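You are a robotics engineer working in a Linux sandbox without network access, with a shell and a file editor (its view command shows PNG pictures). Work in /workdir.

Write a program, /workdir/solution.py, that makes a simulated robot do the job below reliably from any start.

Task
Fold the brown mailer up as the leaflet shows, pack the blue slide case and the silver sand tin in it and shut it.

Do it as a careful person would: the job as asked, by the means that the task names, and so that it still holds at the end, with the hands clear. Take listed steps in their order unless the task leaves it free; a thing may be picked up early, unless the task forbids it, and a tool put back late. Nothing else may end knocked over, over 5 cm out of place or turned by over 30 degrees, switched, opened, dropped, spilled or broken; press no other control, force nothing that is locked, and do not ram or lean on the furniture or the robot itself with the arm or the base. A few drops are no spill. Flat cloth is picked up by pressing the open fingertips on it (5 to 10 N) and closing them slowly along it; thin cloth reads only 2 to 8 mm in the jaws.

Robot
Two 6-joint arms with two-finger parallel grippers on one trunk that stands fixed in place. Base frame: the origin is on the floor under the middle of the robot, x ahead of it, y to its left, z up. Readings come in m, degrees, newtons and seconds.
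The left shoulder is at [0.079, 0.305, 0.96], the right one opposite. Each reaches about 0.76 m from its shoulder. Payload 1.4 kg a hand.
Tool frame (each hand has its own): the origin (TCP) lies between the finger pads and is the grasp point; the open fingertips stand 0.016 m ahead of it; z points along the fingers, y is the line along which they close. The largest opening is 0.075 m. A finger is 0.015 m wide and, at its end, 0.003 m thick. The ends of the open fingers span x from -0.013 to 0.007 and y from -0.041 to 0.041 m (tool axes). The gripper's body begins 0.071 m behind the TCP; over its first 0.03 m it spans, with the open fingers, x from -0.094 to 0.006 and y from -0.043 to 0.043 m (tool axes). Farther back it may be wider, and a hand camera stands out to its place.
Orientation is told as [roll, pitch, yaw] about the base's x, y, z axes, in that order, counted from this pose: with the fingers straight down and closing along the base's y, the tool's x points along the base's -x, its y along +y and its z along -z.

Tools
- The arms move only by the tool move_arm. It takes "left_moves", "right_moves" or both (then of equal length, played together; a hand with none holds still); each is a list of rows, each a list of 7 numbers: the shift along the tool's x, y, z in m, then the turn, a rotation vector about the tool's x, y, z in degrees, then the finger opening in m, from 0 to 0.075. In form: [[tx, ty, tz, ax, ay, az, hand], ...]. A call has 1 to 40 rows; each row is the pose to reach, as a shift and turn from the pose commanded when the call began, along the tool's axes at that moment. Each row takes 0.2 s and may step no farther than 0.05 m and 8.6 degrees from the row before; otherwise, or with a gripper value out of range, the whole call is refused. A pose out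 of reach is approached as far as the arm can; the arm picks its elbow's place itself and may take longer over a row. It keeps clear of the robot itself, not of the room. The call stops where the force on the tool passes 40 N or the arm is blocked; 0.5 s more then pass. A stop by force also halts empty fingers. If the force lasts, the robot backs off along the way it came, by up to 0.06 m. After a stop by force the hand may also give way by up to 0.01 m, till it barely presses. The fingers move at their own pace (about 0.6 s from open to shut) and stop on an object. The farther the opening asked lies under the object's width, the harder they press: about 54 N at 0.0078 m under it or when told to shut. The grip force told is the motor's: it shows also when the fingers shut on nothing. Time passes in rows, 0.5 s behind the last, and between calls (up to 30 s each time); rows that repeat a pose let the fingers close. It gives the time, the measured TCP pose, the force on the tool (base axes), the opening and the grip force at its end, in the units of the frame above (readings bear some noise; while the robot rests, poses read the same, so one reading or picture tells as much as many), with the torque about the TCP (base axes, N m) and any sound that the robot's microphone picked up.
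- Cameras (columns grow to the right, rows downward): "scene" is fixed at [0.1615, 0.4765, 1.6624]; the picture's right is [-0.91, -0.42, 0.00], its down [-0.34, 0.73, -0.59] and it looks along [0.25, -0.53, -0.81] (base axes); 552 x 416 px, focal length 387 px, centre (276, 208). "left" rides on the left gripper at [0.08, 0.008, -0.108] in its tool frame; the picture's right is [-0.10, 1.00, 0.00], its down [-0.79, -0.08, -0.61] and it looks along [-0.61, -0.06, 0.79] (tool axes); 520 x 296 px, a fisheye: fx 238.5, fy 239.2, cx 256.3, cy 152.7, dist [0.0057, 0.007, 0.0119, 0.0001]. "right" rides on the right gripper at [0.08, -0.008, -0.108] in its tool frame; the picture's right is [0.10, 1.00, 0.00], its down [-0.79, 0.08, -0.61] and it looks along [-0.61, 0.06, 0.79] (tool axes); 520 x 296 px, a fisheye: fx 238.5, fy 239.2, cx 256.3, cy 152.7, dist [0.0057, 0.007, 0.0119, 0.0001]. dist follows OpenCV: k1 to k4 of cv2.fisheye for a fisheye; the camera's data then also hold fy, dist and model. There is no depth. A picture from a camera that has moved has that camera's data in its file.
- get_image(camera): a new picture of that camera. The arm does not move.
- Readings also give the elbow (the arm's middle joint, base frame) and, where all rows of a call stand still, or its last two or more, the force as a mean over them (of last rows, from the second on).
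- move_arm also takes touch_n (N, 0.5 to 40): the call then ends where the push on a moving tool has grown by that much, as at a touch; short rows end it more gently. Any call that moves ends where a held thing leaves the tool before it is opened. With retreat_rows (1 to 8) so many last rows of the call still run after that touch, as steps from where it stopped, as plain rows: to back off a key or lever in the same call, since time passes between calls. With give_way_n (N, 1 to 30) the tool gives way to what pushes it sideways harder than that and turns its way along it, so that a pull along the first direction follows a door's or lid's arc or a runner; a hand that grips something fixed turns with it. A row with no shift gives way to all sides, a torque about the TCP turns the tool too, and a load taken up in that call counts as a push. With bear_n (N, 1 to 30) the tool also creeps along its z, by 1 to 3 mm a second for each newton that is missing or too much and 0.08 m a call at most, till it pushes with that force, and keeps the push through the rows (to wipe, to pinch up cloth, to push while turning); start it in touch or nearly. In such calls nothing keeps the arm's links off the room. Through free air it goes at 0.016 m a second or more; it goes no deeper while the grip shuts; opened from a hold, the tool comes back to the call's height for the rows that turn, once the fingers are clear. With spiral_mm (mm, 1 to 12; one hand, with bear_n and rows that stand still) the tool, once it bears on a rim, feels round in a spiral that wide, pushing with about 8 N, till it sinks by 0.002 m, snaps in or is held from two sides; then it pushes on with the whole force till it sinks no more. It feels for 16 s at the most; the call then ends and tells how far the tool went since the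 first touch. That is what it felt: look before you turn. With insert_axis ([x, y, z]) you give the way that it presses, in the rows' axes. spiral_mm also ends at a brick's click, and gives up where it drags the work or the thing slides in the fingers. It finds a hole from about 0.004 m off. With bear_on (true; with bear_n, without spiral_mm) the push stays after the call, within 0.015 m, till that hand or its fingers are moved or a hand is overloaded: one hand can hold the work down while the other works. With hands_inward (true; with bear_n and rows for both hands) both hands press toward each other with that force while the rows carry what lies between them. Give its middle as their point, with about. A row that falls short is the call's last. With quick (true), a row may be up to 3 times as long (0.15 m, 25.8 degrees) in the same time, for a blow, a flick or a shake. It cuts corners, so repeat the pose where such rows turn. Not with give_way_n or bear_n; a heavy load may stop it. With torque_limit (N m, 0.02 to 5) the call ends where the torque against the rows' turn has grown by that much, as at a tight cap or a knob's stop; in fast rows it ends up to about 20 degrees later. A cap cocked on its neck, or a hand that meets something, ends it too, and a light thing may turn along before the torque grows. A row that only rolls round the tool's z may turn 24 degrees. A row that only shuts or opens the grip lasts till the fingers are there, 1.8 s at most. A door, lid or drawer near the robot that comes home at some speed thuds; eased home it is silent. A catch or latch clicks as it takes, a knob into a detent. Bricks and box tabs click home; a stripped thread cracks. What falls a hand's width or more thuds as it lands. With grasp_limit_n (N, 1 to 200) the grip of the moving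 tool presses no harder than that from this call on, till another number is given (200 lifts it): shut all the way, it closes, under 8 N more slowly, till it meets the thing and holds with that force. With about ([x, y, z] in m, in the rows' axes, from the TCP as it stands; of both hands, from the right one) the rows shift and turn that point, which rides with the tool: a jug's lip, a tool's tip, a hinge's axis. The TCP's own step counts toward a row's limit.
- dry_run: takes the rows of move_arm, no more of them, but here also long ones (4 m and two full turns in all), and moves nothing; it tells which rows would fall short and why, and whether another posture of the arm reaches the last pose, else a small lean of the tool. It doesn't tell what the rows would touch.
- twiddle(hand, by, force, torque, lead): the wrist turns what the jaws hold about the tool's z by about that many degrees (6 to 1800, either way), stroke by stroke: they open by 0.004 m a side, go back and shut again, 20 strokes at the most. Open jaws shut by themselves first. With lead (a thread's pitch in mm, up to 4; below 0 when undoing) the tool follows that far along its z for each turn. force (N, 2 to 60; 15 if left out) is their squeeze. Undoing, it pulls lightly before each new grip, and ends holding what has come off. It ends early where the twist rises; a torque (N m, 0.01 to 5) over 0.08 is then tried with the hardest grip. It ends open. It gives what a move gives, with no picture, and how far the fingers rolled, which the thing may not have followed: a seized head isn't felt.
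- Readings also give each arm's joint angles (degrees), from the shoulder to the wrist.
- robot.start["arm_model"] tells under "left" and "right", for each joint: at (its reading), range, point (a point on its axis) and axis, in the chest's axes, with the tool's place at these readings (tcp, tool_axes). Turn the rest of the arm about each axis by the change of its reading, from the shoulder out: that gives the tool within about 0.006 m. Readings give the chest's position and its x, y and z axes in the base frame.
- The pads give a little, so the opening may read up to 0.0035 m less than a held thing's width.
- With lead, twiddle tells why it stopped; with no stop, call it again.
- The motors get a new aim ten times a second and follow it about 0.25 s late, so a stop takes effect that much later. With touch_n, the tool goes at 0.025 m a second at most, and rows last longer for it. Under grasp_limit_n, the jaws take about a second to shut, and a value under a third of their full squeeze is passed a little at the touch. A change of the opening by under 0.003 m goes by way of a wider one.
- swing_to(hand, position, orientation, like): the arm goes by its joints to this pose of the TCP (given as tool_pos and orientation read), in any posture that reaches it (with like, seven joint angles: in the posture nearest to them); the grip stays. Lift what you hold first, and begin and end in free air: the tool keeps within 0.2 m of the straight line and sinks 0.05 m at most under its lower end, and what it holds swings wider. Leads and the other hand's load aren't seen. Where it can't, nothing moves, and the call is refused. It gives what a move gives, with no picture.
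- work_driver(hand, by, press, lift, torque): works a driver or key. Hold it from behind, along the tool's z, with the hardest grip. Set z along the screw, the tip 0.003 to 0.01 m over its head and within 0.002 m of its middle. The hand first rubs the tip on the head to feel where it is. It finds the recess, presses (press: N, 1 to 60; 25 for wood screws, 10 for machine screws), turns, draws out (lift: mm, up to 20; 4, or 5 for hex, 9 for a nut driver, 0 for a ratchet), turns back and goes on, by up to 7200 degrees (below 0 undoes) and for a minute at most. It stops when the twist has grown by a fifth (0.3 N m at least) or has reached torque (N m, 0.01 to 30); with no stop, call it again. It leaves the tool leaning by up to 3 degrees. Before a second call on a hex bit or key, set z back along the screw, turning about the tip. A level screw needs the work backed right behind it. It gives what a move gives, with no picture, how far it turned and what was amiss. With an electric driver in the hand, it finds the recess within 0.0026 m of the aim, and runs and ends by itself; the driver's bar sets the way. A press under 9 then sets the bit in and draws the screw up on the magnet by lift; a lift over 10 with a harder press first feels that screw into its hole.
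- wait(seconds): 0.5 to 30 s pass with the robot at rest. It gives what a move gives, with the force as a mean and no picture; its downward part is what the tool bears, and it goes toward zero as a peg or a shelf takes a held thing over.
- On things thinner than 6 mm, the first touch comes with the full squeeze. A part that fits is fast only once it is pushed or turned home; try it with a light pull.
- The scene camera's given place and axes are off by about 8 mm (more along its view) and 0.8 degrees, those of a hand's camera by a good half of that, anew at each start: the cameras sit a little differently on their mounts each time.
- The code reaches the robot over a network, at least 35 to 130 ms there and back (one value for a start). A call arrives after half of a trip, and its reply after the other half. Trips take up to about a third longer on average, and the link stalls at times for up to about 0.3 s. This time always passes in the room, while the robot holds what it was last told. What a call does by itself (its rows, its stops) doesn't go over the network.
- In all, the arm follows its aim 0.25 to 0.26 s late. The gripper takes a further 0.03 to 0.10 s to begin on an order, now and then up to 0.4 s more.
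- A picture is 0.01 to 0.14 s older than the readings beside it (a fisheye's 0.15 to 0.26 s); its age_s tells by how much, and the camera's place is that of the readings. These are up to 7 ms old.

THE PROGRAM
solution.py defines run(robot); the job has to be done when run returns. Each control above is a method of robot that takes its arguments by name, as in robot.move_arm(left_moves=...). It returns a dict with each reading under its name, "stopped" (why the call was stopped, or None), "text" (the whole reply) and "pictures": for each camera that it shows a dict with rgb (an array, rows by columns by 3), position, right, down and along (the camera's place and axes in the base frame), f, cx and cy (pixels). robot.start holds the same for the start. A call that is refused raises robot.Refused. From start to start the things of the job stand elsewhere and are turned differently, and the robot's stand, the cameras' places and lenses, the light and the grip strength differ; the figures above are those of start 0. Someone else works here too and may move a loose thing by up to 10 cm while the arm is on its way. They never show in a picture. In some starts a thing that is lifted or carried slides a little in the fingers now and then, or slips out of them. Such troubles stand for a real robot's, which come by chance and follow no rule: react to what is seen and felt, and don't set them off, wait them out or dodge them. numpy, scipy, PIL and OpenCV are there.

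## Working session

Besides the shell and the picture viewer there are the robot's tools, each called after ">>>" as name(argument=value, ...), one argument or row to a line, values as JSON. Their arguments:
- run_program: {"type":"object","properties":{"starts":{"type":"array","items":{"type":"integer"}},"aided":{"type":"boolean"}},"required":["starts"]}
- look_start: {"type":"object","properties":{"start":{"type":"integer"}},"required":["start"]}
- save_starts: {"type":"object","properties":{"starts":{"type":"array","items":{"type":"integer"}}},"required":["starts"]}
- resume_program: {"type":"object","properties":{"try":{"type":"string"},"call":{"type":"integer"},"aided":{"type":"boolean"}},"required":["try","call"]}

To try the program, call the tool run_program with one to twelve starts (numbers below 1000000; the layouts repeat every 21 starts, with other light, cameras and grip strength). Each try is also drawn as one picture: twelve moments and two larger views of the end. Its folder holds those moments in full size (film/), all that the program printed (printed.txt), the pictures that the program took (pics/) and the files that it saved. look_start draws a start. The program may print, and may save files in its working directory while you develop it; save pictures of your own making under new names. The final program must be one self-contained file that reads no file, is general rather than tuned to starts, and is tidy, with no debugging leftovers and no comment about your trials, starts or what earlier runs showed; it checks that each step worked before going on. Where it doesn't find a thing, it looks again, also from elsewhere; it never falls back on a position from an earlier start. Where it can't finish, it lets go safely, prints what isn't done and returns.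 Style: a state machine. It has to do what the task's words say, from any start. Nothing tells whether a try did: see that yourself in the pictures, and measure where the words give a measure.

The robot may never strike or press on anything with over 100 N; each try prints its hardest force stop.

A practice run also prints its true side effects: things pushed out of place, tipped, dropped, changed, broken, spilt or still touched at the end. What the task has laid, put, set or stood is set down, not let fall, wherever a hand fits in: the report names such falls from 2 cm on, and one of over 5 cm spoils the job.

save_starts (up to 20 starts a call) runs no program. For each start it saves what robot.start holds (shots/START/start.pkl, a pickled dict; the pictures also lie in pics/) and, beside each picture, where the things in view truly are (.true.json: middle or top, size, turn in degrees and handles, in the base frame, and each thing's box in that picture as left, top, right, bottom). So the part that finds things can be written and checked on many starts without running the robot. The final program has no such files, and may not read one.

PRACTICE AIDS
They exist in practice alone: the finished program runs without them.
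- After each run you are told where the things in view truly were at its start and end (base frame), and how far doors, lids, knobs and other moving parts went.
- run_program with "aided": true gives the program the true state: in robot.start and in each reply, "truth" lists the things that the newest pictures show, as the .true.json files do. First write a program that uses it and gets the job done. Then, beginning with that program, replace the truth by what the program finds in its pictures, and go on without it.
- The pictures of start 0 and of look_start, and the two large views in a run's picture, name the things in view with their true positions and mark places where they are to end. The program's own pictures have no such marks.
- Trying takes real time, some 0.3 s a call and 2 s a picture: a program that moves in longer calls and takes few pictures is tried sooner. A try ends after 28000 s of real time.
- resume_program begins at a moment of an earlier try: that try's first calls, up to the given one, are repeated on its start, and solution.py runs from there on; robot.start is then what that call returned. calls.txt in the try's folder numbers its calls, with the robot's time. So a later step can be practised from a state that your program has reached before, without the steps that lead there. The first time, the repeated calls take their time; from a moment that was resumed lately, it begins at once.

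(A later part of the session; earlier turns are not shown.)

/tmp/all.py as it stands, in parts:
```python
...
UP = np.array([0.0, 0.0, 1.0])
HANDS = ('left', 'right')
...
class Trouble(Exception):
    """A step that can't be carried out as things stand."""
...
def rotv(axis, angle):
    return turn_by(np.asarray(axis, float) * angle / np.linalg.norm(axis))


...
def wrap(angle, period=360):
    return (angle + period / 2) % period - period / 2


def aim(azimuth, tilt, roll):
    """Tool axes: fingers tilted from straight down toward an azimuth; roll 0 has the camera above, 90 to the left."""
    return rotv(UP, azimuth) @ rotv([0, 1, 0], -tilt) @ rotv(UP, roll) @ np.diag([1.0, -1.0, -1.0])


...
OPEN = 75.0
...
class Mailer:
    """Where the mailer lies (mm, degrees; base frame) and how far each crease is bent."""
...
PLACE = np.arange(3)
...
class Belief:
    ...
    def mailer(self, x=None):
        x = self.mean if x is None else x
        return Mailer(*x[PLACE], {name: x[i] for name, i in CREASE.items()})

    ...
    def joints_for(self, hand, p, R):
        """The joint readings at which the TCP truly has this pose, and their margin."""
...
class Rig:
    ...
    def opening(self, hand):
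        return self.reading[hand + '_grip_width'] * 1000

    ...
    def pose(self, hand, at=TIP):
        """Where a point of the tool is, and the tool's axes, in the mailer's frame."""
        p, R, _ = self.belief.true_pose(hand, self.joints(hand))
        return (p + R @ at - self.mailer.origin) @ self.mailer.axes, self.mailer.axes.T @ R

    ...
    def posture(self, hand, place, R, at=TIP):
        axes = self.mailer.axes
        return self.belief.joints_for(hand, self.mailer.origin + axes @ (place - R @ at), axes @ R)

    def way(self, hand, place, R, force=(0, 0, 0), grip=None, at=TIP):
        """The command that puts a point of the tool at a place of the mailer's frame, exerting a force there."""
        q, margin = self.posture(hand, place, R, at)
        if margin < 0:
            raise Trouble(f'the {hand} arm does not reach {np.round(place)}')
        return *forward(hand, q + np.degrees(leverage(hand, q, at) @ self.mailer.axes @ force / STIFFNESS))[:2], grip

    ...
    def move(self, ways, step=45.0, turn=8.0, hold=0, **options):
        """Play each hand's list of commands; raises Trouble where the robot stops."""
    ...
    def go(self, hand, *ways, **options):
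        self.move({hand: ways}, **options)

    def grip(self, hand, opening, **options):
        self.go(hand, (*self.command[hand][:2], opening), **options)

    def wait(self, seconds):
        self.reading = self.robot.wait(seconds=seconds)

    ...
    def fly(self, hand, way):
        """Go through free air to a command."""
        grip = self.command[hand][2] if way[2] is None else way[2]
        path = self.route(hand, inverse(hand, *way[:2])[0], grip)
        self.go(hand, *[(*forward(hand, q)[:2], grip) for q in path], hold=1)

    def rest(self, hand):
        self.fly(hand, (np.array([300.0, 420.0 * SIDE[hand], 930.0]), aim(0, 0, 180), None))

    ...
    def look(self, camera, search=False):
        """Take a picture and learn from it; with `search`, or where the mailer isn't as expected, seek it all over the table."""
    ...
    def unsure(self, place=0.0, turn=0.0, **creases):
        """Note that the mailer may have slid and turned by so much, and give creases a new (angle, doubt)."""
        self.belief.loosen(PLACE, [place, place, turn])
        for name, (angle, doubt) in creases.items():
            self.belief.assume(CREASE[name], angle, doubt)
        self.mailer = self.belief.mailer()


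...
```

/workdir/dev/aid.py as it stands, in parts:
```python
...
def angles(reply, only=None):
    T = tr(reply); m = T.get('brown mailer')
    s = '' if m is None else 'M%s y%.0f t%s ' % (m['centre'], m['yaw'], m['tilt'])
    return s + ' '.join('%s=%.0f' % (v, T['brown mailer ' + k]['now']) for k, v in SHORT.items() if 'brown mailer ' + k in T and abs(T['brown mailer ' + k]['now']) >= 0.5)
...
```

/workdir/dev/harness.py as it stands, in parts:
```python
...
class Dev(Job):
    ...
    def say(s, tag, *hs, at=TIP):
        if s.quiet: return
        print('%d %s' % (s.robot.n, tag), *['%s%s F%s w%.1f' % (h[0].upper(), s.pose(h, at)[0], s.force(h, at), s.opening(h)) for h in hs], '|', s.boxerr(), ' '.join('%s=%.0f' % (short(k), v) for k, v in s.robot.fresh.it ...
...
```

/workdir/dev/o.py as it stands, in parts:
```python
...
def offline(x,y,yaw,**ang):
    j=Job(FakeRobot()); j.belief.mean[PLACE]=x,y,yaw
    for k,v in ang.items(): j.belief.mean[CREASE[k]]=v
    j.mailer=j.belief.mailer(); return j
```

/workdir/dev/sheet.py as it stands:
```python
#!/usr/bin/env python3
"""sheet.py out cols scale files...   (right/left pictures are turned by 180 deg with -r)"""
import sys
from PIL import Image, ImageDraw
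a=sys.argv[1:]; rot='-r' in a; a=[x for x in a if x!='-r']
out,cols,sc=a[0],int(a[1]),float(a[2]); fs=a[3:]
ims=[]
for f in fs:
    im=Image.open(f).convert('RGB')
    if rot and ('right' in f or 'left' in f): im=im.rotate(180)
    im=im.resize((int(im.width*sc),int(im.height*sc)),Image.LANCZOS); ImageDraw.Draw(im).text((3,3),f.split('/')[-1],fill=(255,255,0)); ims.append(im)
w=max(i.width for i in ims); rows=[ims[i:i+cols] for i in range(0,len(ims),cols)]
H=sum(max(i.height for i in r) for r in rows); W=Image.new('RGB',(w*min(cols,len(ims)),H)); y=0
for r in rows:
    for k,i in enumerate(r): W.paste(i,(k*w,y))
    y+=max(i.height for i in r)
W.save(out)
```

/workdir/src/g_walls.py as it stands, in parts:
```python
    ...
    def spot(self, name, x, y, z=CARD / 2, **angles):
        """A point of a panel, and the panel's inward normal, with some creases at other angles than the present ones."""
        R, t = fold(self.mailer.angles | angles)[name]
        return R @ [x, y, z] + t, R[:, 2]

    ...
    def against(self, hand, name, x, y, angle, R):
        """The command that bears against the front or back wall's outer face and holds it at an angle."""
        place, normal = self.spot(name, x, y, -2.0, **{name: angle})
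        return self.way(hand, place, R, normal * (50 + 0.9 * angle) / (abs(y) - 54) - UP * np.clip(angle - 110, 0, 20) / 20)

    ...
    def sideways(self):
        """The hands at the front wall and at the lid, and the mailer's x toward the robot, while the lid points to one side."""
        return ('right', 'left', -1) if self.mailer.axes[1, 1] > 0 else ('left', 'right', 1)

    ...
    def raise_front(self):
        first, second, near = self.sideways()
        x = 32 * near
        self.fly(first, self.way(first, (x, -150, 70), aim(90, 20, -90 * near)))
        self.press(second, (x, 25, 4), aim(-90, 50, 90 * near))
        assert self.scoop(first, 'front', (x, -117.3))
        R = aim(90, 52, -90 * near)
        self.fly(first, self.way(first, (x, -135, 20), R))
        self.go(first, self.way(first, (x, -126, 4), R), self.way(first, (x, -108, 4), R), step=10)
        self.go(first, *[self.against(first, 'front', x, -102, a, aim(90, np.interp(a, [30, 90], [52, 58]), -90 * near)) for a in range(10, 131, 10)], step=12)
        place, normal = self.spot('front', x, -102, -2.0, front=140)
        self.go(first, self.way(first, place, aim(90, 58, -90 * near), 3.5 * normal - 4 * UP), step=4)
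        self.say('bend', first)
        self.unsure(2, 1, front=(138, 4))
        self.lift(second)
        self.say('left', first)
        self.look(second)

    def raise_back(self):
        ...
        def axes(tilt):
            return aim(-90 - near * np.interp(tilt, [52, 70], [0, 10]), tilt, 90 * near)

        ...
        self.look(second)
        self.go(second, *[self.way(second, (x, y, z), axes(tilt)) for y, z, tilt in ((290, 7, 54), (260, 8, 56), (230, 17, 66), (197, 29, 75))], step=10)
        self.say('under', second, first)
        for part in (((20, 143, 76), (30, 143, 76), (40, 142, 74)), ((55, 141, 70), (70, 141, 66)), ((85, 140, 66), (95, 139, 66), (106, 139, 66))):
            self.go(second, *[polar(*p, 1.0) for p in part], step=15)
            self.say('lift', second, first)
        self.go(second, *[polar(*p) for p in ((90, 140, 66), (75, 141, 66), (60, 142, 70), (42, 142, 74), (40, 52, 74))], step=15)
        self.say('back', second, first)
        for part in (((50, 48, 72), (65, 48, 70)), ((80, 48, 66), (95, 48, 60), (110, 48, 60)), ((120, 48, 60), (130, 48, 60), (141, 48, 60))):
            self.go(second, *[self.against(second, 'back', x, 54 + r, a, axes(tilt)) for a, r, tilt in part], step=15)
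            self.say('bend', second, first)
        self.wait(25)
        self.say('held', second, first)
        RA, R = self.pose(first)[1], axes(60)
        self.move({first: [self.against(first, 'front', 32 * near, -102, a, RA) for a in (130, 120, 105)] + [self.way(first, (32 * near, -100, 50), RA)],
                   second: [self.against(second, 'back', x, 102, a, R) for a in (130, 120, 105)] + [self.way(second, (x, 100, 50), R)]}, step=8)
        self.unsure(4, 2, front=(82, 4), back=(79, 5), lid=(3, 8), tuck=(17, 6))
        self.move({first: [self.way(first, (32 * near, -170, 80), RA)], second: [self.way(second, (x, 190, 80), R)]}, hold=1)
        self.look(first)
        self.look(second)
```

```bash
cd /workdir
cat > src/h_ears.py <<'E'
    # ------------------------------------------------------------ ears
    def pinch_front(self, hand, x, R, angle=90.0):
        """Grip the front wall from above and stand it at an angle."""
        place, normal = self.spot('front', x, -92)
        self.fly(hand, self.way(hand, place + 65 * UP, R, grip=OPEN))
        self.look(hand)
        place, normal = self.spot('front', x, -92)
        self.go(hand, self.way(hand, place + 40 * UP, R, grip=30), self.way(hand, place, R), step=15)
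        self.grip(hand, 0)
        if not 0.3 < self.opening(hand) < 5:
            raise Trouble('the front wall is not between the fingers')
        self.unsure(1.5, 1, front=(angle, 3))
        return self.spot('front', x, -92)[0]

    def let_go(self, hand, opening=30):
        place, R = self.pose(hand)
        self.go(hand, self.way(hand, place, R), self.way(hand, place, R, grip=opening), hold=2)
        self.go(hand, self.way(hand, place + 50 * UP, R), step=20)

    def turn_box(self, x=420.0):
        """Turn the mailer by its front wall till the lid stands at the far side."""
        hand, start = self.sideways()[0], self.mailer
        turn = wrap(-90 - start.yaw)
        stages = [Mailer(start.x + (x - start.x) * k, start.y * (1 - k), start.yaw + turn * k, start.angles) for k in np.linspace(0, 1, 16)]

        def margin(R):
            return min(self.belief.joints_for(hand, m.origin + m.axes @ [0, -54, 54], m.axes @ R)[1] for m in stages)

        R = max((aim(0, 0, roll) for roll in (0, 180)), key=margin)
        place = self.pinch_front(hand, -30 * R[0, 0] * -1, R)
        self.say('pinch', hand)
        ways = []
        for self.mailer in stages:
            ways.append(self.way(hand, place + UP, R))
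        self.go(hand, *ways, step=15, turn=5)
        self.belief.mean[PLACE] = self.mailer.x, self.mailer.y, self.mailer.yaw
        self.unsure(5, 3, front=(83, 4))
        self.say('turned', hand)
        self.let_go(hand, OPEN)
        self.look(hand)

    def hold_box(self, side):
        """The hand of the other side grips the front wall and presses it down."""
        hand, R = HANDS[side < 0], aim(90 - 90 * side, 32, 180)
        place = self.pinch_front(hand, -38 * side, R)
        self.go(hand, self.way(hand, place, R, -6 * UP), step=5)
        self.say('hold', hand)
        return place, R

    def bear(self, hand, point, normal, R, force, grip=None):
        """The command with which the shut fingertips bear on a surface point, pushing along its normal."""
        x, y, _ = normal @ R
        return self.way(hand, point - normal * (5.5 * abs(x) + 2.8 * abs(y)), R, force * normal, grip)

    def fold_ear(self, side, wall, upto=152):
        hand, name, R = HANDS[side > 0], wall + '_ear' + '-+'[side > 0], aim(90 + 90 * side, 38, 0)
        x, y = side * 119, {'front': -70, 'back': 70}[wall]

        def at(angle, force=None):
            return self.bear(hand, *self.spot(name, x, y, 0, **{name: angle}), R, (17 + 0.3 * angle) / 34 if force is None else force, 0)

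        first = self.mailer.angles[name] - 22
        start = self.spot(name, x, y, -3, **{name: first})[0]
        self.fly(hand, self.way(hand, start + [35 * side, 0, 12], R, grip=0))
        self.look(hand)
        self.go(hand, at(first, 0), *[at(a) for a in np.arange(first + 20, upto, 10)], at(upto), step=8, hold=8)
        self.say('swept', hand)
        self.go(hand, *[at(a) for a in (130, 110)], at(90, 0), self.way(hand, (135 * side, y * 0.3, 25), R), step=10, hold=1)
        self.unsure(1.5, 1, **{name: (88, 8)})
        self.look(hand)

    def fold_ears(self, side):
        self.rest(HANDS[side > 0]) if False else None
        self.hold_box(side)
        for wall in ('front', 'back'):
            self.fold_ear(side, wall)
E
cat > /tmp/t.py <<'E'
exec(open('/workdir/dev/o.py').read())
for X in (350,420,440):
    j=offline(X,0,-90,front=90,back=82,tuck=17)
    for side in (1,-1):
        h1=HANDS[side<0]; h2=HANDS[side>0]
        print(X,side,'hold',j.posture(h1,np.array([-38*side,-54,39]),aim(90-90*side,32,180)))
        for p in ((119,-70,17),(55,-34,17),(119,70,17),(55,34,17),(160,70,30)):
            print('   ear',j.posture(h2,np.array(p)*[side,1,1],aim(90+90*side,38,0)))
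E
python3 /tmp/t.py
```

```text
350 1 hold (array([ 40.8,  19.8, 130.2,   7.7,  66.3, -44.5]), np.float64(44.751216122231455))
   ear (array([  8.6,  29.3, 149.6,  -5.6,  52.5, 100.9]), np.float64(17.125464838275718))
   ear (array([ 20.8,  33.4, 139.7,  -8.7,  54.9, 115.8]), np.float64(2.249754640862278))
   ear (array([  5.3,  44.4, 112.4,  19. ,  52.2,  96.7]), np.float64(21.304137198428222))
   ear (array([ 16.7,  40.5, 122.1,   4.8,  53.9, 110.9]), np.float64(7.137431622269176))
   ear (array([ -1.2,  42.9, 111. ,  27.1,  52. ,  88.4]), np.float64(29.55389737237401))
350 -1 hold (array([ 40.8,  19.8, 130.2,   7.7,  66.3, -44.5]), np.float64(44.751216122231455))
   ear (array([  8.6,  29.3, 149.6,  -5.6,  52.5, 100.9]), np.float64(17.125464838275704))
   ear (array([ 20.8,  33.4, 139.7,  -8.7,  54.9, 115.8]), np.float64(2.2497546408622497))
   ear (array([  5.3,  44.4, 112.4,  19. ,  52.2,  96.7]), np.float64(21.30413719842825))
   ear (array([ 16.7,  40.5, 122.1,   4.8,  53.9, 110.9]), np.float64(7.137431622269176))
   ear (array([ -1.2,  42.9, 111. ,  27.1,  52. ,  88.4]), np.float64(29.55389737237398))
420 1 hold (array([ 33.6,  29.6, 114.2,  17.1,  63.8, -51.9]), np.float64(60.76768153930088))
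   ear (array([  6.6,  36. , 131.8,   7. ,  52.3,  98.3]), np.float64(19.70822150342434))
   ear (array([ 16.6,  40.7, 121.5,   5.2,  53.8, 110.7]), np.float64(7.25449695083627))
   ear (array([ 4.4, 54.9, 89.7, 32. , 52.1, 95.6]), np.float64(22.38653090712654))
   ear (array([ 13.9,  49.6, 101.4,  18.4,  53.3, 107.4]), np.float64(10.598811254314569))
   ear (array([-1. , 53.8, 88.2, 38.8, 52. , 88.7]), np.float64(29.30103272793697))
420 -1 hold (array([ 33.6,  29.6, 114.2,  17.1,  63.8, -51.9]), np.float64(60.76768153930085))
   ear (array([  6.6,  36. , 131.8,   7. ,  52.3,  98.3]), np.float64(19.708221503424312))
   ear (array([ 16.6,  40.7, 121.5,   5.2,  53.8, 110.7]), np.float64(7.254496950836227))
   ear (array([ 4.4, 54.9, 89.7, 32. , 52.1, 95.6]), np.float64(22.386530907126527))
   ear (array([ 13.9,  49.6, 101.4,  18.4,  53.3, 107.4]), np.float64(10.598811254314555))
   ear (array([-1. , 53.8, 88.2, 38.8, 52. , 88.7]), np.float64(29.30103272793704))
440 1 hold (array([ 32. ,  32.5, 109.1,  20.1,  63.3, -53.6]), np.float64(61.28905488574002))
   ear (array([  6.1,  38.3, 126.5,  10.5,  52.3,  97.8]), np.float64(20.23643076679764))
   ear (array([ 15.7,  43.1, 115.9,   9. ,  53.7, 109.6]), np.float64(8.35944393174988))
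   ear (array([ 4.2, 58.5, 82.1, 36.1, 52.1, 95.4]), np.float64(22.634528875473876))
   ear (array([ 13.2,  52.7,  94.8,  22.4,  53.2, 106.6]), np.float64(11.392077839350094))
   ear (array([-1. , 57.5, 80.5, 42.8, 52. , 88.8]), np.float64(29.243227620999278))
440 -1 hold (array([ 32. ,  32.5, 109.1,  20.1,  63.3, -53.6]), np.float64(61.28905488574001))
   ear (array([  6.1,  38.3, 126.5,  10.5,  52.3,  97.8]), np.float64(20.236430766797554))
   ear (array([ 15.7,  43.1, 115.9,   9. ,  53.7, 109.6]), np.float64(8.359443931749823))
   ear (array([ 4.2, 58.5, 82.1, 36.1, 52.1, 95.4]), np.float64(22.63452887547389))
   ear (array([ 13.2,  52.7,  94.8,  22.4,  53.2, 106.6]), np.float64(11.39207783935008))
   ear (array([-1. , 57.5, 80.5, 42.8, 52. , 88.8]), np.float64(29.243227620999264))
```

```bash
cd /workdir; python3 - <<'E'
s=open('src/h_ears.py').read()
s=s.replace("aim(90 + 90 * side, 38, 0)","aim(90 + 90 * side, 38, 14 * side)")
s=s.replace("hand, start = self.sideways()[0], self.mailer","(hand, other, near), start = self.sideways(), self.mailer\n        self.rest(other)")
s=s.replace("-30 * R[0, 0] * -1","30 * near")
s=s.replace("        self.rest(HANDS[side > 0]) if False else None\n","")
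open('src/h_ears.py','w').write(s)
E
./mk "turn_box fold_ears:1" 030/raise_back
```

```text
/workdir/runs/030_start6/ck_raise_back.pkl call 79
```

>>> resume_program(
  try="030_start6",
  call=79,
  aided=true,
)

```text
start 6: the program ran to its end; ended at 194 s after 5 calls; force stops 0; side effects: sample mailer front is still touched; picture: runs/031_start6/film.png
truly, at the start (base frame, m): brown mailer middle [0.461, 0.053, 0.741], turned 172.0 degrees; blue slide case middle [0.496, 0.336, 0.749], turned 46.0 degrees; brown mailer inside top [0.46, 0.049, 0.743], turned 172.0 degrees; silver sand tin middle [0.424, -0.367, 0.749], turned -23.0 degrees; brown mailer right lid wing middle [0.337, -0.1, 0.741], turned to 0.0 degrees (shut 90.0, open 0.0); brown mailer right back ear middle [0.341, -0.014, 0.741], turned to 0.0 degrees (shut 90.0, open 0.0); brown mailer lid middle [0.436, -0.114, 0.741], turned to -0.0 degrees (shut 90.0, open 0.0); brown mailer tuck flap middle [0.424, -0.194, 0.741], turned to -0.0 degrees (shut 90.0, open 0.0); brown mailer back wall middle [0.448, -0.032, 0.741], turned to -0.0 degrees (shut 90.0, open 0.0); brown mailer right outer wall middle [0.342, 0.071, 0.741], turned to -0.0 degrees (shut 90.0, open 0.0); brown mailer right wall top middle [0.308, 0.076, 0.741], turned to 0.0 degrees (shut 90.0, open 0.0); brown mailer right inner wall middle [0.274, 0.081, 0.741], turned to 0.0 degrees (shut 90.0, open 0.0); brown mailer left lid wing middle [0.535, -0.129, 0.741], turned to 0.0 degrees (shut 90.0, open 0.0); brown mailer left back ear middle [0.556, -0.046, 0.741], turned to 0.0 degrees (shut 90.0, open 0.0); brown mailer right front ear middle [0.366, 0.152, 0.741], turned to -0.0 degrees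 (shut 90.0, open 0.0); brown mailer front wall middle [0.473, 0.137, 0.741], turned to 0.0 degrees (shut 90.0, open 0.0)
truly, at the end (base frame, m): brown mailer middle [0.459, 0.054, 0.741], turned 173.0 degrees; blue slide case middle [0.496, 0.336, 0.749], turned 46.0 degrees; brown mailer inside top [0.459, 0.05, 0.743], turned 173.0 degrees; silver sand tin middle [0.424, -0.367, 0.749], turned -23.0 degrees; brown mailer front wall middle [0.466, 0.107, 0.773], turned to 90.0 degrees (shut 90.0, open 0.0); brown mailer right front ear middle [0.358, 0.121, 0.772], turned to -1.1 degrees (shut 90.0, open 0.0); brown mailer back wall middle [0.452, -0.006, 0.773], turned to 79.3 degrees (shut 90.0, open 0.0); brown mailer right outer wall middle [0.34, 0.068, 0.742], turned to 0.0 degrees (shut 90.0, open 0.0); brown mailer left front ear middle [0.574, 0.094, 0.772], turned to -1.1 degrees (shut 90.0, open 0.0); brown mailer right back ear middle [0.344, 0.007, 0.771], turned to -1.1 degrees (shut 90.0, open 0.0); brown mailer lid middle [0.45, -0.021, 0.855], turned to -0.2 degrees (shut 90.0, open 0.0); brown mailer right wall top middle [0.305, 0.072, 0.742], turned to 0.1 degrees (shut 90.0, open 0.0); brown mailer right lid wing middle [0.35, -0.009, 0.855], turned to 0.2 degrees (shut 90.0, open 0.0); brown mailer left outer wall middle [0.578, 0.039, 0.741], turned to -0.0 degrees (shut 90.0, open 0.0); brown mailer left back ear middle [0.56, -0.019, 0.771], turned to -1.1 degrees (shut 90.0, open 0.0); brown mailer right inner wall middle [0.271, 0.077, 0.742], turned to 0.1 degrees (shut 90.0, open 0.0)
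truly, parts that move: brown mailer right lid wing turns from 90 (shut) to 0 (open) degrees: 0 at the start, 0 to 0.2 on the way, 0.2 at the end; brown mailer right back ear turns from 90 (shut) to 0 (open) degrees: 0 at the start, -7.3 to 0.1 on the way, -1.1 at the end; brown mailer lid turns from 90 (shut) to 0 (open) degrees: -0 at the start, -3.8 to 10.1 on the way, -0.2 at the end; brown mailer tuck flap turns from 90 (shut) to 0 (open) degrees: -0 at the start, -0 to 20.5 on the way, 17 at the end; brown mailer back wall turns from 90 (shut) to 0 (open) degrees: -0 at the start, -0 to 139.7 on the way, 79.3 at the end; brown mailer right outer wall turns from 90 (shut) to 0 (open) degrees: -0 at the start, -0 to 0.5 on the way, 0 at the end; brown mailer right wall top turns from 90 (shut) to 0 (open) degrees: 0 at the start, 0 to 0.1 on the way, 0.1 at the end; brown mailer right inner wall turns from 90 (shut) to 0 (open) degrees: 0 at the start, 0 to 0.1 on the way, 0.1 at the end
82 look left 0.72 box err 1 -1 0.5 front=83(+0~1) back=82(-3~1) tuck=17(+0~3)
84 pinch L[ 28.4 -57.8  40.6] F[-0.1 -0.1 -1.1] w2.1 | box err 1 4 0.5 front=90 back=79
call 84 Traceback (most recent call last):
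  File "solution.py", line 1072, in dev_run
    f, *args = name.split(':'); getattr(j, f)(*[eval(a) for a in args]); name = name.replace(':', '').replace("'", '')
                                ~~~~~~~~~~~~~^^^^^^^^^^^^^^^^^^^^^^^^^^
  File "solution.py", line 976, in turn_box
    ways.append(self.way(hand, place + UP, R))
                ~~~~~~~~^^^^^^^^^^^^^^^^^^^^^
  File "solution.py", line 651, in way
    raise Trouble(f'the {hand} arm does not reach {np.round(place)}')
<run_path>.Trouble: the left arm does not reach [ 30. -54.  40.]
```

```bash
cd /workdir; python3 - <<'E'
s=open('src/h_ears.py').read()
a=s.index("    def turn_box"); b=s.index("    def bear")
s=s[:a]+'''    def carry(self, hand, place, R):
        """Slide the mailer by its gripped front wall toward its work place, lid at the far side, as far as the wrist turns."""
        start, ways = self.mailer, []
        change = np.array([self.depth - start.x, -start.y, wrap(-90 - start.yaw)])
        for k in np.linspace(0, 1, int(np.abs(change * [1, 1, 3]).max() / 12) + 2):
            last, self.mailer = self.mailer, Mailer(*self.belief.mean[PLACE] + k * change, start.angles)
            if k and self.posture(hand, place, R)[1] < 3:
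                self.mailer = last
                break
            ways.append(self.way(hand, place + UP, R))
        self.go(hand, *ways, hold=1)
        self.belief.mean[PLACE] = self.mailer.x, self.mailer.y, self.mailer.yaw
        self.unsure(4, 2)

    depth = 420.0

    def turn_box(self):
        hand, other, near = self.sideways()
        self.rest(other)
        R = aim(90 - 90 * near, 0, 0)
        self.carry(hand, self.pinch_front(hand, 30 * near, R), R)
        self.say('turned', hand)
        self.let_go(hand, OPEN)
        self.unsure(4, 1, front=(83, 4))
        self.look(hand)
        self.rest(hand)

    def hold_box(self, side):
        """The hand of the other side grips the front wall and presses it down."""
        hand, R = HANDS[side < 0], aim(90 - 90 * side, 32, 180)
        place = self.pinch_front(hand, -38 * side, R)
        self.carry(hand, place, R)
        self.go(hand, self.way(hand, place, R, -6 * UP), step=5)
        self.say('hold', hand)
        return place, R

'''+s[b:]
open('src/h_ears.py','w').write(s)
E
./mk "turn_box fold_ears:1" 030/raise_back
```

```text
/workdir/runs/030_start6/ck_raise_back.pkl call 79
```

>>> resume_program(
  try="030_start6",
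  call=79,
  aided=true,
)

```text
start 6: the program ran to its end; ended at 247 s after 26 calls; force stops 0; side effects: sample mailer front is still touched; picture: runs/032_start6/film.png
truly, at the start (base frame, m): brown mailer middle [0.461, 0.053, 0.741], turned 172.0 degrees; blue slide case middle [0.496, 0.336, 0.749], turned 46.0 degrees; brown mailer inside top [0.46, 0.049, 0.743], turned 172.0 degrees; silver sand tin middle [0.424, -0.367, 0.749], turned -23.0 degrees; brown mailer right lid wing middle [0.337, -0.1, 0.741], turned to 0.0 degrees (shut 90.0, open 0.0); brown mailer right back ear middle [0.341, -0.014, 0.741], turned to 0.0 degrees (shut 90.0, open 0.0); brown mailer lid middle [0.436, -0.114, 0.741], turned to -0.0 degrees (shut 90.0, open 0.0); brown mailer tuck flap middle [0.424, -0.194, 0.741], turned to -0.0 degrees (shut 90.0, open 0.0); brown mailer back wall middle [0.448, -0.032, 0.741], turned to -0.0 degrees (shut 90.0, open 0.0); brown mailer right outer wall middle [0.342, 0.071, 0.741], turned to -0.0 degrees (shut 90.0, open 0.0); brown mailer right wall top middle [0.308, 0.076, 0.741], turned to 0.0 degrees (shut 90.0, open 0.0); brown mailer right inner wall middle [0.274, 0.081, 0.741], turned to 0.0 degrees (shut 90.0, open 0.0); brown mailer left lid wing middle [0.535, -0.129, 0.741], turned to 0.0 degrees (shut 90.0, open 0.0); brown mailer left back ear middle [0.556, -0.046, 0.741], turned to 0.0 degrees (shut 90.0, open 0.0); brown mailer right front ear middle [0.366, 0.152, 0.741], turned to -0.0 degrees (shut 90.0, open 0.0); brown mailer front wall middle [0.473, 0.137, 0.741], turned to 0.0 degrees (shut 90.0, open 0.0)
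truly, at the end (base frame, m): brown mailer middle [0.435, 0.003, 0.741], turned -90.0 degrees; blue slide case middle [0.496, 0.336, 0.749], turned 46.0 degrees; brown mailer inside top [0.439, 0.003, 0.743], turned -90.0 degrees; silver sand tin middle [0.424, -0.367, 0.749], turned -23.0 degrees; brown mailer right wall top middle [0.436, -0.152, 0.742], turned to 0.1 degrees (shut 90.0, open 0.0); brown mailer right outer wall middle [0.436, -0.117, 0.742], turned to 0.1 degrees (shut 90.0, open 0.0); brown mailer front wall middle [0.38, 0.002, 0.773], turned to 88.4 degrees (shut 90.0, open 0.0); brown mailer right inner wall middle [0.437, -0.186, 0.742], turned to 0.1 degrees (shut 90.0, open 0.0); brown mailer right back ear middle [0.478, -0.085, 0.778], turned to 82.6 degrees (shut 90.0, open 0.0); brown mailer left front ear middle [0.379, 0.111, 0.772], turned to -1.0 degrees (shut 90.0, open 0.0); brown mailer right front ear middle [0.405, -0.083, 0.772], turned to 87.3 degrees (shut 90.0, open 0.0); brown mailer left outer wall middle [0.434, 0.123, 0.742], turned to 0.4 degrees (shut 90.0, open 0.0); brown mailer right lid wing middle [0.53, -0.096, 0.85], turned to 0.2 degrees (shut 90.0, open 0.0); brown mailer back wall middle [0.5, 0.003, 0.771], turned to 70.0 degrees (shut 90.0, open 0.0); brown mailer left wall top middle [0.434, 0.158, 0.742], turned to 0.1 degrees (shut 90.0, open 0.0); brown mailer left back ear middle [0.499, 0.112, 0.77], turned to -1.0 degrees (shut 90.0, open 0.0)
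truly, parts that move: brown mailer right lid wing turns from 90 (shut) to 0 (open) degrees: 0 at the start, 0 to 0.2 on the way, 0.2 at the end; brown mailer right back ear turns from 90 (shut) to 0 (open) degrees: 0 at the start, -1.1 to 151.7 on the way, 82.6 at the end; brown mailer lid turns from 90 (shut) to 0 (open) degrees: -0 at the start, -0.3 to -0 on the way, -0.3 at the end; brown mailer tuck flap turns from 90 (shut) to 0 (open) degrees: -0 at the start, -0 to 17 on the way, 17 at the end; brown mailer back wall turns from 90 (shut) to 0 (open) degrees: -0 at the start, -0 to 81.6 on the way, 70 at the end; brown mailer right outer wall turns from 90 (shut) to 0 (open) degrees: -0 at the start, -0.1 to 0.1 on the way, 0.1 at the end; brown mailer right wall top turns from 90 (shut) to 0 (open) degrees: 0 at the start, 0 to 0.1 on the way, 0.1 at the end; brown mailer right inner wall turns from 90 (shut) to 0 (open) degrees: 0 at the start, 0 to 0.1 on the way, 0.1 at the end
82 look left 0.71 box err 1 -0 0.5 front=83(-1~2) back=82(-3~1) tuck=17(+0~3)
85 turned L[ 29.9 -54.1  41.5] F[ 0.3  0.5 -1. ] w2.6 | box err -1 -1 1.4 front=91 back=78
88 look left 0.69 box err 1 -1 0.3 front=83(+1~1) back=77(+1~1) lid=-0(+3~2) tuck=17(-0~3)
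CHECKPOINT turn_box call 89 t=208
91 look left 0.60 box err 1 -1 0.3 front=83(+1~1) back=77(+0~1) lid=-0(+4~2) tuck=17(-1~3)
95 hold L[-39.5 -50.8  39. ] F[ 0.2 -0.7 -5.5] w2.3 | box err 2 -8 1.0 front=88 back=75
97 look right 0.77 box err 1 -3 0.9 front=88(-0~1) back=75(+2~1) lid=-0(+4~2)
98 swept R[ 56.8 -38.2  18.4] F[-0.  -0.8  0.3] w0.0 | box err 1 -3 -0.1 front=88 back=75 fe+=160
100 look right 0.72 box err 2 -2 -0.0 front=88(+0~1) back=75(+2~1) fe+=87(-0~1)
102 look right 0.71 box err 2 -1 -0.0 front=88(+0~1) back=75(+2~1) fe+=87(+0~1)
103 swept R[56.8 41.2 23.2] F[-1.5  0.8 -1.1] w0.0 | box err 2 -1 1.0 front=88 back=70 fe+=87 be+=152
105 look right 0.73 box err 2 -2 0.8 front=88(+0~1) back=70(+7~1) fe+=87(+0~1) be+=83(+2~2)
CHECKPOINT fold_ears1 call 105 t=247
```

```bash
cd /workdir; python3 - <<'E'
s=open('src/g_walls.py').read()
s=s.replace("normal * (50 + 0.9 * angle) / (abs(y) - 54) - UP","normal * (50 + 0.9 * angle + 11 * max(angle - 137, 0)) / (abs(y) - 54) - UP")
a=s.index("        place, normal = self.spot('front', x, -102, -2.0, front=140)"); b=s.index("        self.say('bend', first)")
s=s[:a]+"        self.go(first, *[self.against(first, 'front', x, -102, a, aim(90, 58, -90 * near)) for a in (140, 151)], step=4)\n"+s[b:]
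s=s.replace("self.unsure(2, 1, front=(138, 4))","self.unsure(2, 1, front=(150, 4), **{'front_ear' + k: (-30, 10) for k in '+-'})")
s=s.replace("((120, 48, 60), (130, 48, 60), (141, 48, 60))):","((120, 48, 60),)):")
a=s.index("        self.wait(25)"); b=s.index("        self.move({first: [self.way(first, (32 * near, -170, 80)")
s=s[:a]+'''        RA, R = self.pose(first)[1], axes(60)

        def both(*pairs):
            self.move({first: [self.against(first, 'front', 32 * near, -102, a, RA) for a, _ in pairs],
                       second: [self.against(second, 'back', x, 102, a, R) for _, a in pairs]}, step=5)

        both((142, 124), (134, 130), (126, 137), (120, 144), (118, 152))
        self.wait(12)
        self.say('held', second, first)
        both((118, 140), (116, 128), (112, 116), (104, 104))
        self.move({first: [self.way(first, (32 * near, -90, 50), RA)], second: [self.way(second, (x, 90, 50), R)]}, step=8)
        self.unsure(4, 2, front=(88, 4), back=(86, 5), lid=(-3, 8), tuck=(15, 6), **{w + '_ear' + k: (-15, 8) for w in ('front', 'back') for k in '+-'})
'''+s[b:]
open('src/g_walls.py','w').write(s)
s=open('src/h_ears.py').read()
a=s.index("    def fold_ear(")
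s=s[:a]+'''    def fold_ear(self, side, wall, upto=154):
        hand, name, R = HANDS[side > 0], wall + '_ear' + '-+'[side > 0], aim(90 + 90 * side, 39, 14 * side)
        x, y = side * 124, {'front': -71, 'back': 71}[wall]

        def at(angle, push=1.0):
            point, normal = self.spot(name, x, y, 0, **{name: angle, wall: 90})
            return self.bear(hand, point, normal, R, push * ((17 + 0.3 * angle) / 39 * normal - UP * np.clip(angle / 90, 0, 1)), 0)

        first = self.mailer.angles[name] - 20
        start = self.spot(name, x, y, -3, **{name: first})[0]
        self.fly(hand, self.way(hand, start + [35 * side, 0, 12], R, grip=0))
        self.look(hand)
        self.go(hand, self.way(hand, start, R), *[at(a) for a in np.arange(first + 20, upto, 10)], at(upto), step=8, hold=8)
        self.say('swept', hand)
        self.go(hand, *[at(a) for a in (135, 120, 105, 90)], self.way(hand, (135 * side, y * 0.25, 20), R), step=10, hold=1)
        self.unsure(1.5, 1, **{name: (88, 8), wall: (86, 5)})
        self.look(hand)

    def fold_ears(self, side):
        self.held = self.hold_box(side)
        for wall in ('back', 'front'):
            self.fold_ear(side, wall)

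    def swap(self, side):
        hand = HANDS[side < 0]
        self.let_go(hand)
        for hand in HANDS:
            self.rest(hand)

    # ------------------------------------------------------------ side walls
    def fold_side(self, side):
        holder, hand, k = HANDS[side < 0], HANDS[side > 0], '-+'[side > 0]
        held, held_axes = self.held

        def tipped(angle, press):
            turn, pivot = rotv([0, -side, 0], angle), np.array([-88.3 * side, 0, 0])
            return self.way(holder, pivot + turn @ (held - pivot), turn @ held_axes, -press * UP)

        def tips(upper, tilt, opening):
            """The command that has the upper fingertip at a place (outward, up) of the side wall's section."""
            x, z = np.array(upper) + opening / 2 * np.array([np.cos(np.radians(tilt)), -np.sin(np.radians(tilt))])
            return self.way(hand, np.array([side * x, -20, z]), aim(90 + 90 * side, tilt, 90 * side) @ rotv([0, 1, 0], -18), grip=opening)

        def arc(angle, radius):
            return 88.3 + radius * np.cos(np.radians(angle)), 1.5 + radius * np.sin(np.radians(angle))

        self.fly(hand, tips((250, 20), 54, 0))
        self.look(hand)
        self.go(holder, tipped(0, 2), tipped(7, 2), step=2, turn=1, hold=1)
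        self.say('tipped', holder)
        self.go(hand, tips((235, 10), 54, 0), tips((196, 10), 54, 0), step=10)
        self.go(holder, tipped(0, 2), tipped(0, 7), step=2, turn=1)
        self.say('under', hand, holder)
        self.go(hand, *[tips(arc(a, r), t, w) for a, r, t, w in ((15, 106, 60, 0), (30, 106, 66, 0), (45, 105, 68, 0), (60, 104, 68, 0), (72, 103, 66, 25), (85, 102, 64, 56))], step=12)
        self.say('up', hand, holder)
        for part in ((((75, 101), 62, 56), ((62, 97), 60, 56)), (((50, 86), 45, 56), ((43, 70), 28, 56)), (((43, 56), 17, 50), ((47, 44), 9, 44)), (((58, 31), 0, 33), ((70, 25), 0, 21))):
            self.go(hand, *[tips(*p) for p in part], step=6, turn=4)
            self.say('over', hand)
        self.go(hand, tips((85, 25), 0, 0), hold=4)
        self.say('pinch', hand, holder)
        print(self.reading['text'][-500:])
        self.let_go(hand, 30)
        self.unsure(2, 1, **{n + k: (90, 4) for n in ('outer', 'top', 'inner', 'front_ear', 'back_ear')})
        self.look(hand)
'''
s=s.replace("R, force * normal, grip)","R, force, grip)")
open('src/h_ears.py','w').write(s)
E
./mk "-raise_front raise_back -turn_box fold_ears:-1 -swap:-1 fold_ears:1 fold_side:1" 024/scoop_tuck
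```

```text
/workdir/runs/024_start6/ck_scoop_tuck.pkl call 44
```

>>> resume_program(
  try="024_start6",
  call=44,
  aided=true,
)

```text
start 6: the program ran to its end; ended at 320 s after 93 calls; force stops 0; side effects: sample mailer front is still touched; sample mailer right side is still touched; sample mailer right inner is still touched; picture: runs/033_start6/film.png
truly, at the start (base frame, m): brown mailer middle [0.461, 0.053, 0.741], turned 172.0 degrees; blue slide case middle [0.496, 0.336, 0.749], turned 46.0 degrees; brown mailer inside top [0.46, 0.049, 0.743], turned 172.0 degrees; silver sand tin middle [0.424, -0.367, 0.749], turned -23.0 degrees; brown mailer right lid wing middle [0.337, -0.1, 0.741], turned to 0.0 degrees (shut 90.0, open 0.0); brown mailer right back ear middle [0.341, -0.014, 0.741], turned to 0.0 degrees (shut 90.0, open 0.0); brown mailer lid middle [0.436, -0.114, 0.741], turned to -0.0 degrees (shut 90.0, open 0.0); brown mailer tuck flap middle [0.424, -0.194, 0.741], turned to -0.0 degrees (shut 90.0, open 0.0); brown mailer back wall middle [0.448, -0.032, 0.741], turned to -0.0 degrees (shut 90.0, open 0.0); brown mailer right outer wall middle [0.342, 0.071, 0.741], turned to -0.0 degrees (shut 90.0, open 0.0); brown mailer right wall top middle [0.308, 0.076, 0.741], turned to 0.0 degrees (shut 90.0, open 0.0); brown mailer right inner wall middle [0.274, 0.081, 0.741], turned to 0.0 degrees (shut 90.0, open 0.0); brown mailer left lid wing middle [0.535, -0.129, 0.741], turned to 0.0 degrees (shut 90.0, open 0.0); brown mailer left back ear middle [0.556, -0.046, 0.741], turned to 0.0 degrees (shut 90.0, open 0.0); brown mailer right front ear middle [0.366, 0.152, 0.741], turned to -0.0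 degrees (shut 90.0, open 0.0); brown mailer front wall middle [0.473, 0.137, 0.741], turned to 0.0 degrees (shut 90.0, open 0.0)
truly, at the end (base frame, m): brown mailer middle [0.43, 0.004, 0.741], turned -88.0 degrees; blue slide case middle [0.496, 0.336, 0.749], turned 46.0 degrees; brown mailer inside top [0.434, 0.004, 0.743], turned -88.0 degrees; silver sand tin middle [0.424, -0.367, 0.749], turned -23.0 degrees; brown mailer right inner wall middle [0.432, -0.067, 0.782], turned to 110.6 degrees (shut 90.0, open 0.0); brown mailer right front ear middle [0.402, -0.082, 0.772], turned to 89.5 degrees (shut 90.0, open 0.0); brown mailer right wall top middle [0.433, -0.083, 0.807], turned to 43.4 degrees (shut 90.0, open 0.0); brown mailer right outer wall middle [0.433, -0.085, 0.773], turned to 89.4 degrees (shut 90.0, open 0.0); brown mailer front wall middle [0.376, 0.002, 0.773], turned to 89.7 degrees (shut 90.0, open 0.0); brown mailer left front ear middle [0.397, 0.09, 0.772], turned to 85.6 degrees (shut 90.0, open 0.0); brown mailer right back ear middle [0.473, -0.08, 0.777], turned to 89.3 degrees (shut 90.0, open 0.0); brown mailer left outer wall middle [0.427, 0.124, 0.742], turned to 0.8 degrees (shut 90.0, open 0.0); brown mailer left back ear middle [0.468, 0.093, 0.777], turned to 82.6 degrees (shut 90.0, open 0.0); brown mailer back wall middle [0.494, 0.005, 0.772], turned to 72.3 degrees (shut 90.0, open 0.0); brown mailer right lid wing middle [0.522, -0.094, 0.852], turned to 0.1 degrees (shut 90.0, open 0.0); brown mailer left wall top middle [0.426, 0.159, 0.742], turned to 0.0 degrees (shut 90.0, open 0.0)
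truly, parts that move: brown mailer right lid wing turns from 90 (shut) to 0 (open) degrees: 0 at the start, 0 to 0.2 on the way, 0.1 at the end; brown mailer right back ear turns from 90 (shut) to 0 (open) degrees: 0 at the start, -7.3 to 153.9 on the way, 89.3 at the end; brown mailer lid turns from 90 (shut) to 0 (open) degrees: -0 at the start, -7.6 to 10.6 on the way, -0.4 at the end; brown mailer tuck flap turns from 90 (shut) to 0 (open) degrees: -0 at the start, -0 to 20.8 on the way, 14.6 at the end; brown mailer back wall turns from 90 (shut) to 0 (open) degrees: -0 at the start, -0.1 to 139.7 on the way, 72.3 at the end; brown mailer right outer wall turns from 90 (shut) to 0 (open) degrees: -0 at the start, -0 to 90.4 on the way, 89.4 at the end; brown mailer right wall top turns from 90 (shut) to 0 (open) degrees: 0 at the start, 0 to 63 on the way, 43.4 at the end; brown mailer right inner wall turns from 90 (shut) to 0 (open) degrees: 0 at the start, 0 to 110.6 on the way, 110.6 at the end
=90 back=72 fe-=86 be-=83 fe+=-8
119 look right 0.71 box err 0 -1 0.1 front=90(+2~2) back=72(+13~1) fe-=86(+0~1) be-=83(+3~2) fe+=-8(-3~1) be+=-1(-11~2)
120 swept R[53.4 36.8 16.9] F[-1.   1.2 -0.3] w0.1 | box err 0 -0 1.1 front=90 back=72 fe-=86 be-=83 fe+=-8 be+=154
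122 look right 0.69 box err 1 -1 0.7 front=90(+3~1) back=72(+13~2) fe-=86(+0~1) be-=83(+3~2) fe+=-8(-3~1) be+=84(+3~3)
124 look right 0.64 box err 1 -1 0.7 front=90(+2~1) back=72(+13~2) fe-=86(+0~1) be-=83(+3~2) fe+=-8(-3~1) be+=84(+4~2)
125 swept R[ 54.3 -35.   15.6] F[-0.7 -0.5 -0. ] w0.1 | box err 1 -2 -0.3 front=89 back=72 fe-=86 be-=83 fe+=155 be+=84
127 look right 0.71 box err 1 -2 0.3 front=89(+0~1) back=72(+13~2) fe-=86(+0~1) be-=83(+3~2) fe+=85(-0~2) be+=84(+4~2)
CHECKPOINT fold_ears1 call 127 t=294
129 look right 0.40 box err 1 -2 0.3 front=89(+0~1) back=72(+13~2) fe-=86(+0~1) be-=83(+3~2) fe+=85(-0~2)
130 tipped L[-46.3 -54.   43.4] F[ 0.6  0.  -1.4] w2.6 | box err 2 -1 0.3 TILT 6 z10 front=90 back=72 fe-=86 be-=83 o-=6 fe+=85
132 under R[196.3 -19.1   9.6] F[-0.1  0.3  0.5] w0.1 L[-42.9 -56.2  37.1] F[ 0.6 -0.  -6.7] w2.6 | box err 4 -1 0.3 front=90 back=72 fe-=86 be-=83 fe+=85 be+=84 o+=9 top+=6 i+=6
133 up R[108.8 -19.9  79.3] F[ 0.2 -0.1 -0.3] w56.1 L[-42.8 -56.3  37.1] F[ 0.6  0.  -6.6] w2.6 | box err 4 -1 0.3 front=90 back=72 fe-=86 be-=83 fe+=89 be+=87 o+=83 top+=6 i+=5
134 over R[ 77.3 -19.7  71.9] F[-1.6  0.4 -0.5] w56.0 | box err 4 -1 0.3 front=90 back=72 fe-=86 be-=83 fe+=90 be+=92 o+=90 top+=29 i+=12
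135 over R[ 67.4 -18.8  58.8] F[-0.9  0.3 -2.5] w55.9 | box err 4 -1 -0.7 front=90 back=72 fe-=86 be-=83 fe+=90 be+=98 o+=90 top+=63 i+=25
136 over R[ 66.1 -16.5  44. ] F[-0.2  0.5 -3.3] w44.4 | box err 4 -1 -0.7 front=90 back=72 fe-=86 be-=83 fe+=90 be+=96 o+=90 top+=57 i+=66
call 137 , *args = name.split(':'); getattr(j, f)(*[eval(a) for a in args]); name = name.replace(':', '').replace("'", '')
                                ~~~~~~~~~~~~~^^^^^^^^^^^^^^^^^^^^^^^^^^
  File "solution.py", line 1063, in fold_side
    self.go(hand, *[tips(*p) for p in part], step=6, turn=4)
    ~~~~~~~^^^^^^^^^^^^^^^^^^^^^^^^^^^^^^^^^^^^^^^^^^^^^^^^^
  File "solution.py", line 683, in go
    self.move({hand: ways}, **options)
    ~~~~~~~~~^^^^^^^^^^^^^^^^^^^^^^^^^
  File "solution.py", line 680, in move
    raise Trouble(f'the robot stopped: {why}')
<run_path>.Trouble: the robot stopped: stopped in row 5 (right hand): the held thing left the tool; the commanded pose is now the measured one
```

```bash
cd /workdir; head -32 runs/033*/printed.txt | cut -c1-200; python3 dev/sheet.py pics/a.png 2 1.2 $(ls runs/033*/pics/*.png | tail -2) runs/033*/film/11*; ls runs/033*/pics | tail -4
```

```text
CHECKPOINT raise_front call 64 t=132
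66 look right 0.68 box err 1 0 0.7 front=145(+2~1) tuck=17(+0~1) fe-=-21(-4~3) fe+=-21(-5~2)
67 under R[ 14.8 196.2  28.6] F[0.7 2.  0.2] w0.0 L[ 32.3 -22.3  26. ] F[-0.4  3.3 -6.7] w0.0 | box err 2 2 0.7 front=146 back=10 lid=8 tuck=21 fe-=-21 fe+=-21
68 lift R[ 14.9 161.9  92.3] F[0.  1.2 1.6] w0.0 L[ 32.3 -22.2  26. ] F[-0.4  3.2 -6.6] w0.0 | box err 2 2 0.7 front=146 back=36 lid=11 tuck=18 fe-=-21 fe+=-21
69 lift R[ 13.7 103.5 132.4] F[-0.3 -2.3  0.6] w0.0 L[ 32.3 -22.1  26. ] F[-0.5  3.2 -6.6] w0.0 | box err 2 2 0.7 front=146 back=65 lid=10 tuck=18 fe-=-21 fe+=-21
70 lift R[ 15.1  15.  136.3] F[ 0.1 -0.6  0.1] w0.0 L[ 32.4 -22.   26. ] F[-0.5  3.1 -6.5] w0.0 | box err 1 1 0.7 front=146 back=103 lid=8 tuck=18 fe-=-21 fe+=-21
71 back R[16.3 93.  34.6] F[0.1 1.8 0.5] w0.0 L[ 32.3 -21.7  26.1] F[-0.4  2.9 -6.5] w0.0 | box err 1 0 0.7 front=146 back=46 tuck=18 fe-=-21 fe+=-21
72 bend R[16.  75.5 44.7] F[0.1 0.8 0.8] w0.0 L[ 32.3 -21.6  26.1] F[-0.4  2.8 -6.5] w0.0 | box err 1 0 0.7 front=146 back=68 tuck=18 fe-=-21 fe+=-21
73 bend R[15.5 41.7 47. ] F[ 0.2 -3.4 -1. ] w0.0 L[ 32.3 -21.6  26.1] F[-0.4  2.8 -6.5] w0.0 | box err 1 0 0.7 front=146 back=108 tuck=18 fe-=-21 fe+=-21
74 bend R[15.6 33.7 43.6] F[ 0.1 -2.8 -1.8] w0.0 L[ 32.3 -21.6  26.1] F[-0.4  2.8 -6.5] w0.0 | box err 1 0 0.7 front=146 back=118 tuck=18 fe-=-21 fe+=-21
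76 held R[16.7 11.4 29.9] F[-0.7 -2.4 -7.9] w0.0 L[ 32.8 -32.7  42.2] F[-0.2  0.   0.4] w0.0 | box err 0 10 0.7 front=131 back=140 lid=-8 tuck=15 fe-=-8 be-=-7 fe+=-8 be+=-7
80 look left 0.81 box err -1 6 -0.4 front=87(-1~3) back=81(+3~3) lid=-0(-4~4) tuck=15(-1~5) fe-=-8(-7~8) be-=-1(-15~6) fe+=-8(-6~7) be+=-1(-14~8)
81 look right 0.63 box err 0 6 -0.3 front=87(-1~3) back=81(+3~3) lid=-0(-4~4) tuck=15(+1~3) fe-=-8(-7~8) be-=-1(-14~6) fe+=-8(-7~7) be+=-1(-14~8)
CHECKPOINT raise_back call 81 t=176
CHECKPOINT turn_box call 91 t=204
93 look right 0.55 box err 3 1 1.2 front=87(-2~1) back=78(+2~1) tuck=15(+2~3) fe-=-8(+0~1) fe+=-8(-4~3) be+=-1(-12~4)
97 hold R[ 38.5 -56.2  38.8] F[-0.1  0.2 -5.9] w2.8 | box err 2 -1 1.0 front=90 back=77 fe-=-8 fe+=-8
99 look left 0.65 box err 1 -2 1.1 front=90(-0~1) back=77(+3~1) fe-=-8(+1~1) be-=-1(-14~6) fe+=-8(-4~3) be+=-1(-12~4)
100 swept L[-53.1  35.1  16.8] F[ 0.2  0.5 -0.3] w0.0 | box err 1 -1 0.1 front=90 back=73 fe-=-8 be-=152 fe+=-8
102 look left 0.67 box err -0 -1 0.4 front=90(-0~1) back=73(+13~2) fe-=-8(+0~1) be-=83(+3~3) fe+=-8(-4~3) be+=-1(-12~4)
104 look left 0.74 box err -1 -1 0.6 front=90(-1~1) back=73(+13~2) fe-=-8(+1~1) be-=83(+4~2) fe+=-8(-4~3) be+=-1(-12~4)
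105 swept L[-53.2 -35.   14.7] F[-1.5 -0.5  1.4] w0.0 | box err -1 -1 0.6 front=90 back=73 fe-=157 be-=83 fe+=-8
107 look left 0.70 box err -0 -1 0.2 front=90(+0~1) back=73(+13~2) fe-=86(+1~2) be-=83(+3~2) fe+=-8(-4~3) be+=-1(-12~4)
CHECKPOINT fold_ears-1 call 107 t=242
CHECKPOINT swap-1 call 111 t=255
113 look left 0.46 box err 0 -1 0.3 front=87(+3~1) back=73(+13~2) tuck=15(+2~3) fe-=86(+0~1) be-=83(+3~2) fe+=-8(-4~2)
117 hold L[-39.5 -53.6  37.1] F[-0.8 -0.4 -3.2] w2.6 | box err -0 -4 -0.0 front=90 back=72 fe-=86 be-=83 fe+=-8
119 look right 0.71 box err 0 -1 0.1 front=90(+2~2) back=72(+13~1) fe-=86(+0~1) be-=83(+3~2) fe+=-8(-3~1) be+=-1(-11~2)
120 swept R[53.4 36.8 16.9] F[-1.   1.2 -0.3] w0.1 | box err 0 -0 1.1 front=90 back=72 fe-=86 be-=83 fe+=-8 be+=154
122 look right 0.69 box err 1 -1 0.7 front=90(+3~1) back=72(+13~2) fe-=86(+0~1) be-=83(+3~2) fe+=-8(-3~1) be+=84(+3~3)
124 look right 0.64 box err 1 -1 0.7 front=90(+2~1) back=72(+13~2) fe-=86(+0~1) be-=83(+3~2) fe+=-8(-3~1) be+=84(+4~2)
125 swept R[ 54.3 -35.   15.6] F[-0.7 -0.5 -0. ] w0.1 | box err 1 -2 -0.3 front=89 back=72 fe-=86 be-=83 fe+=155 be+=84
160_right.json
160_right.png
162_right.json
162_right.png
```

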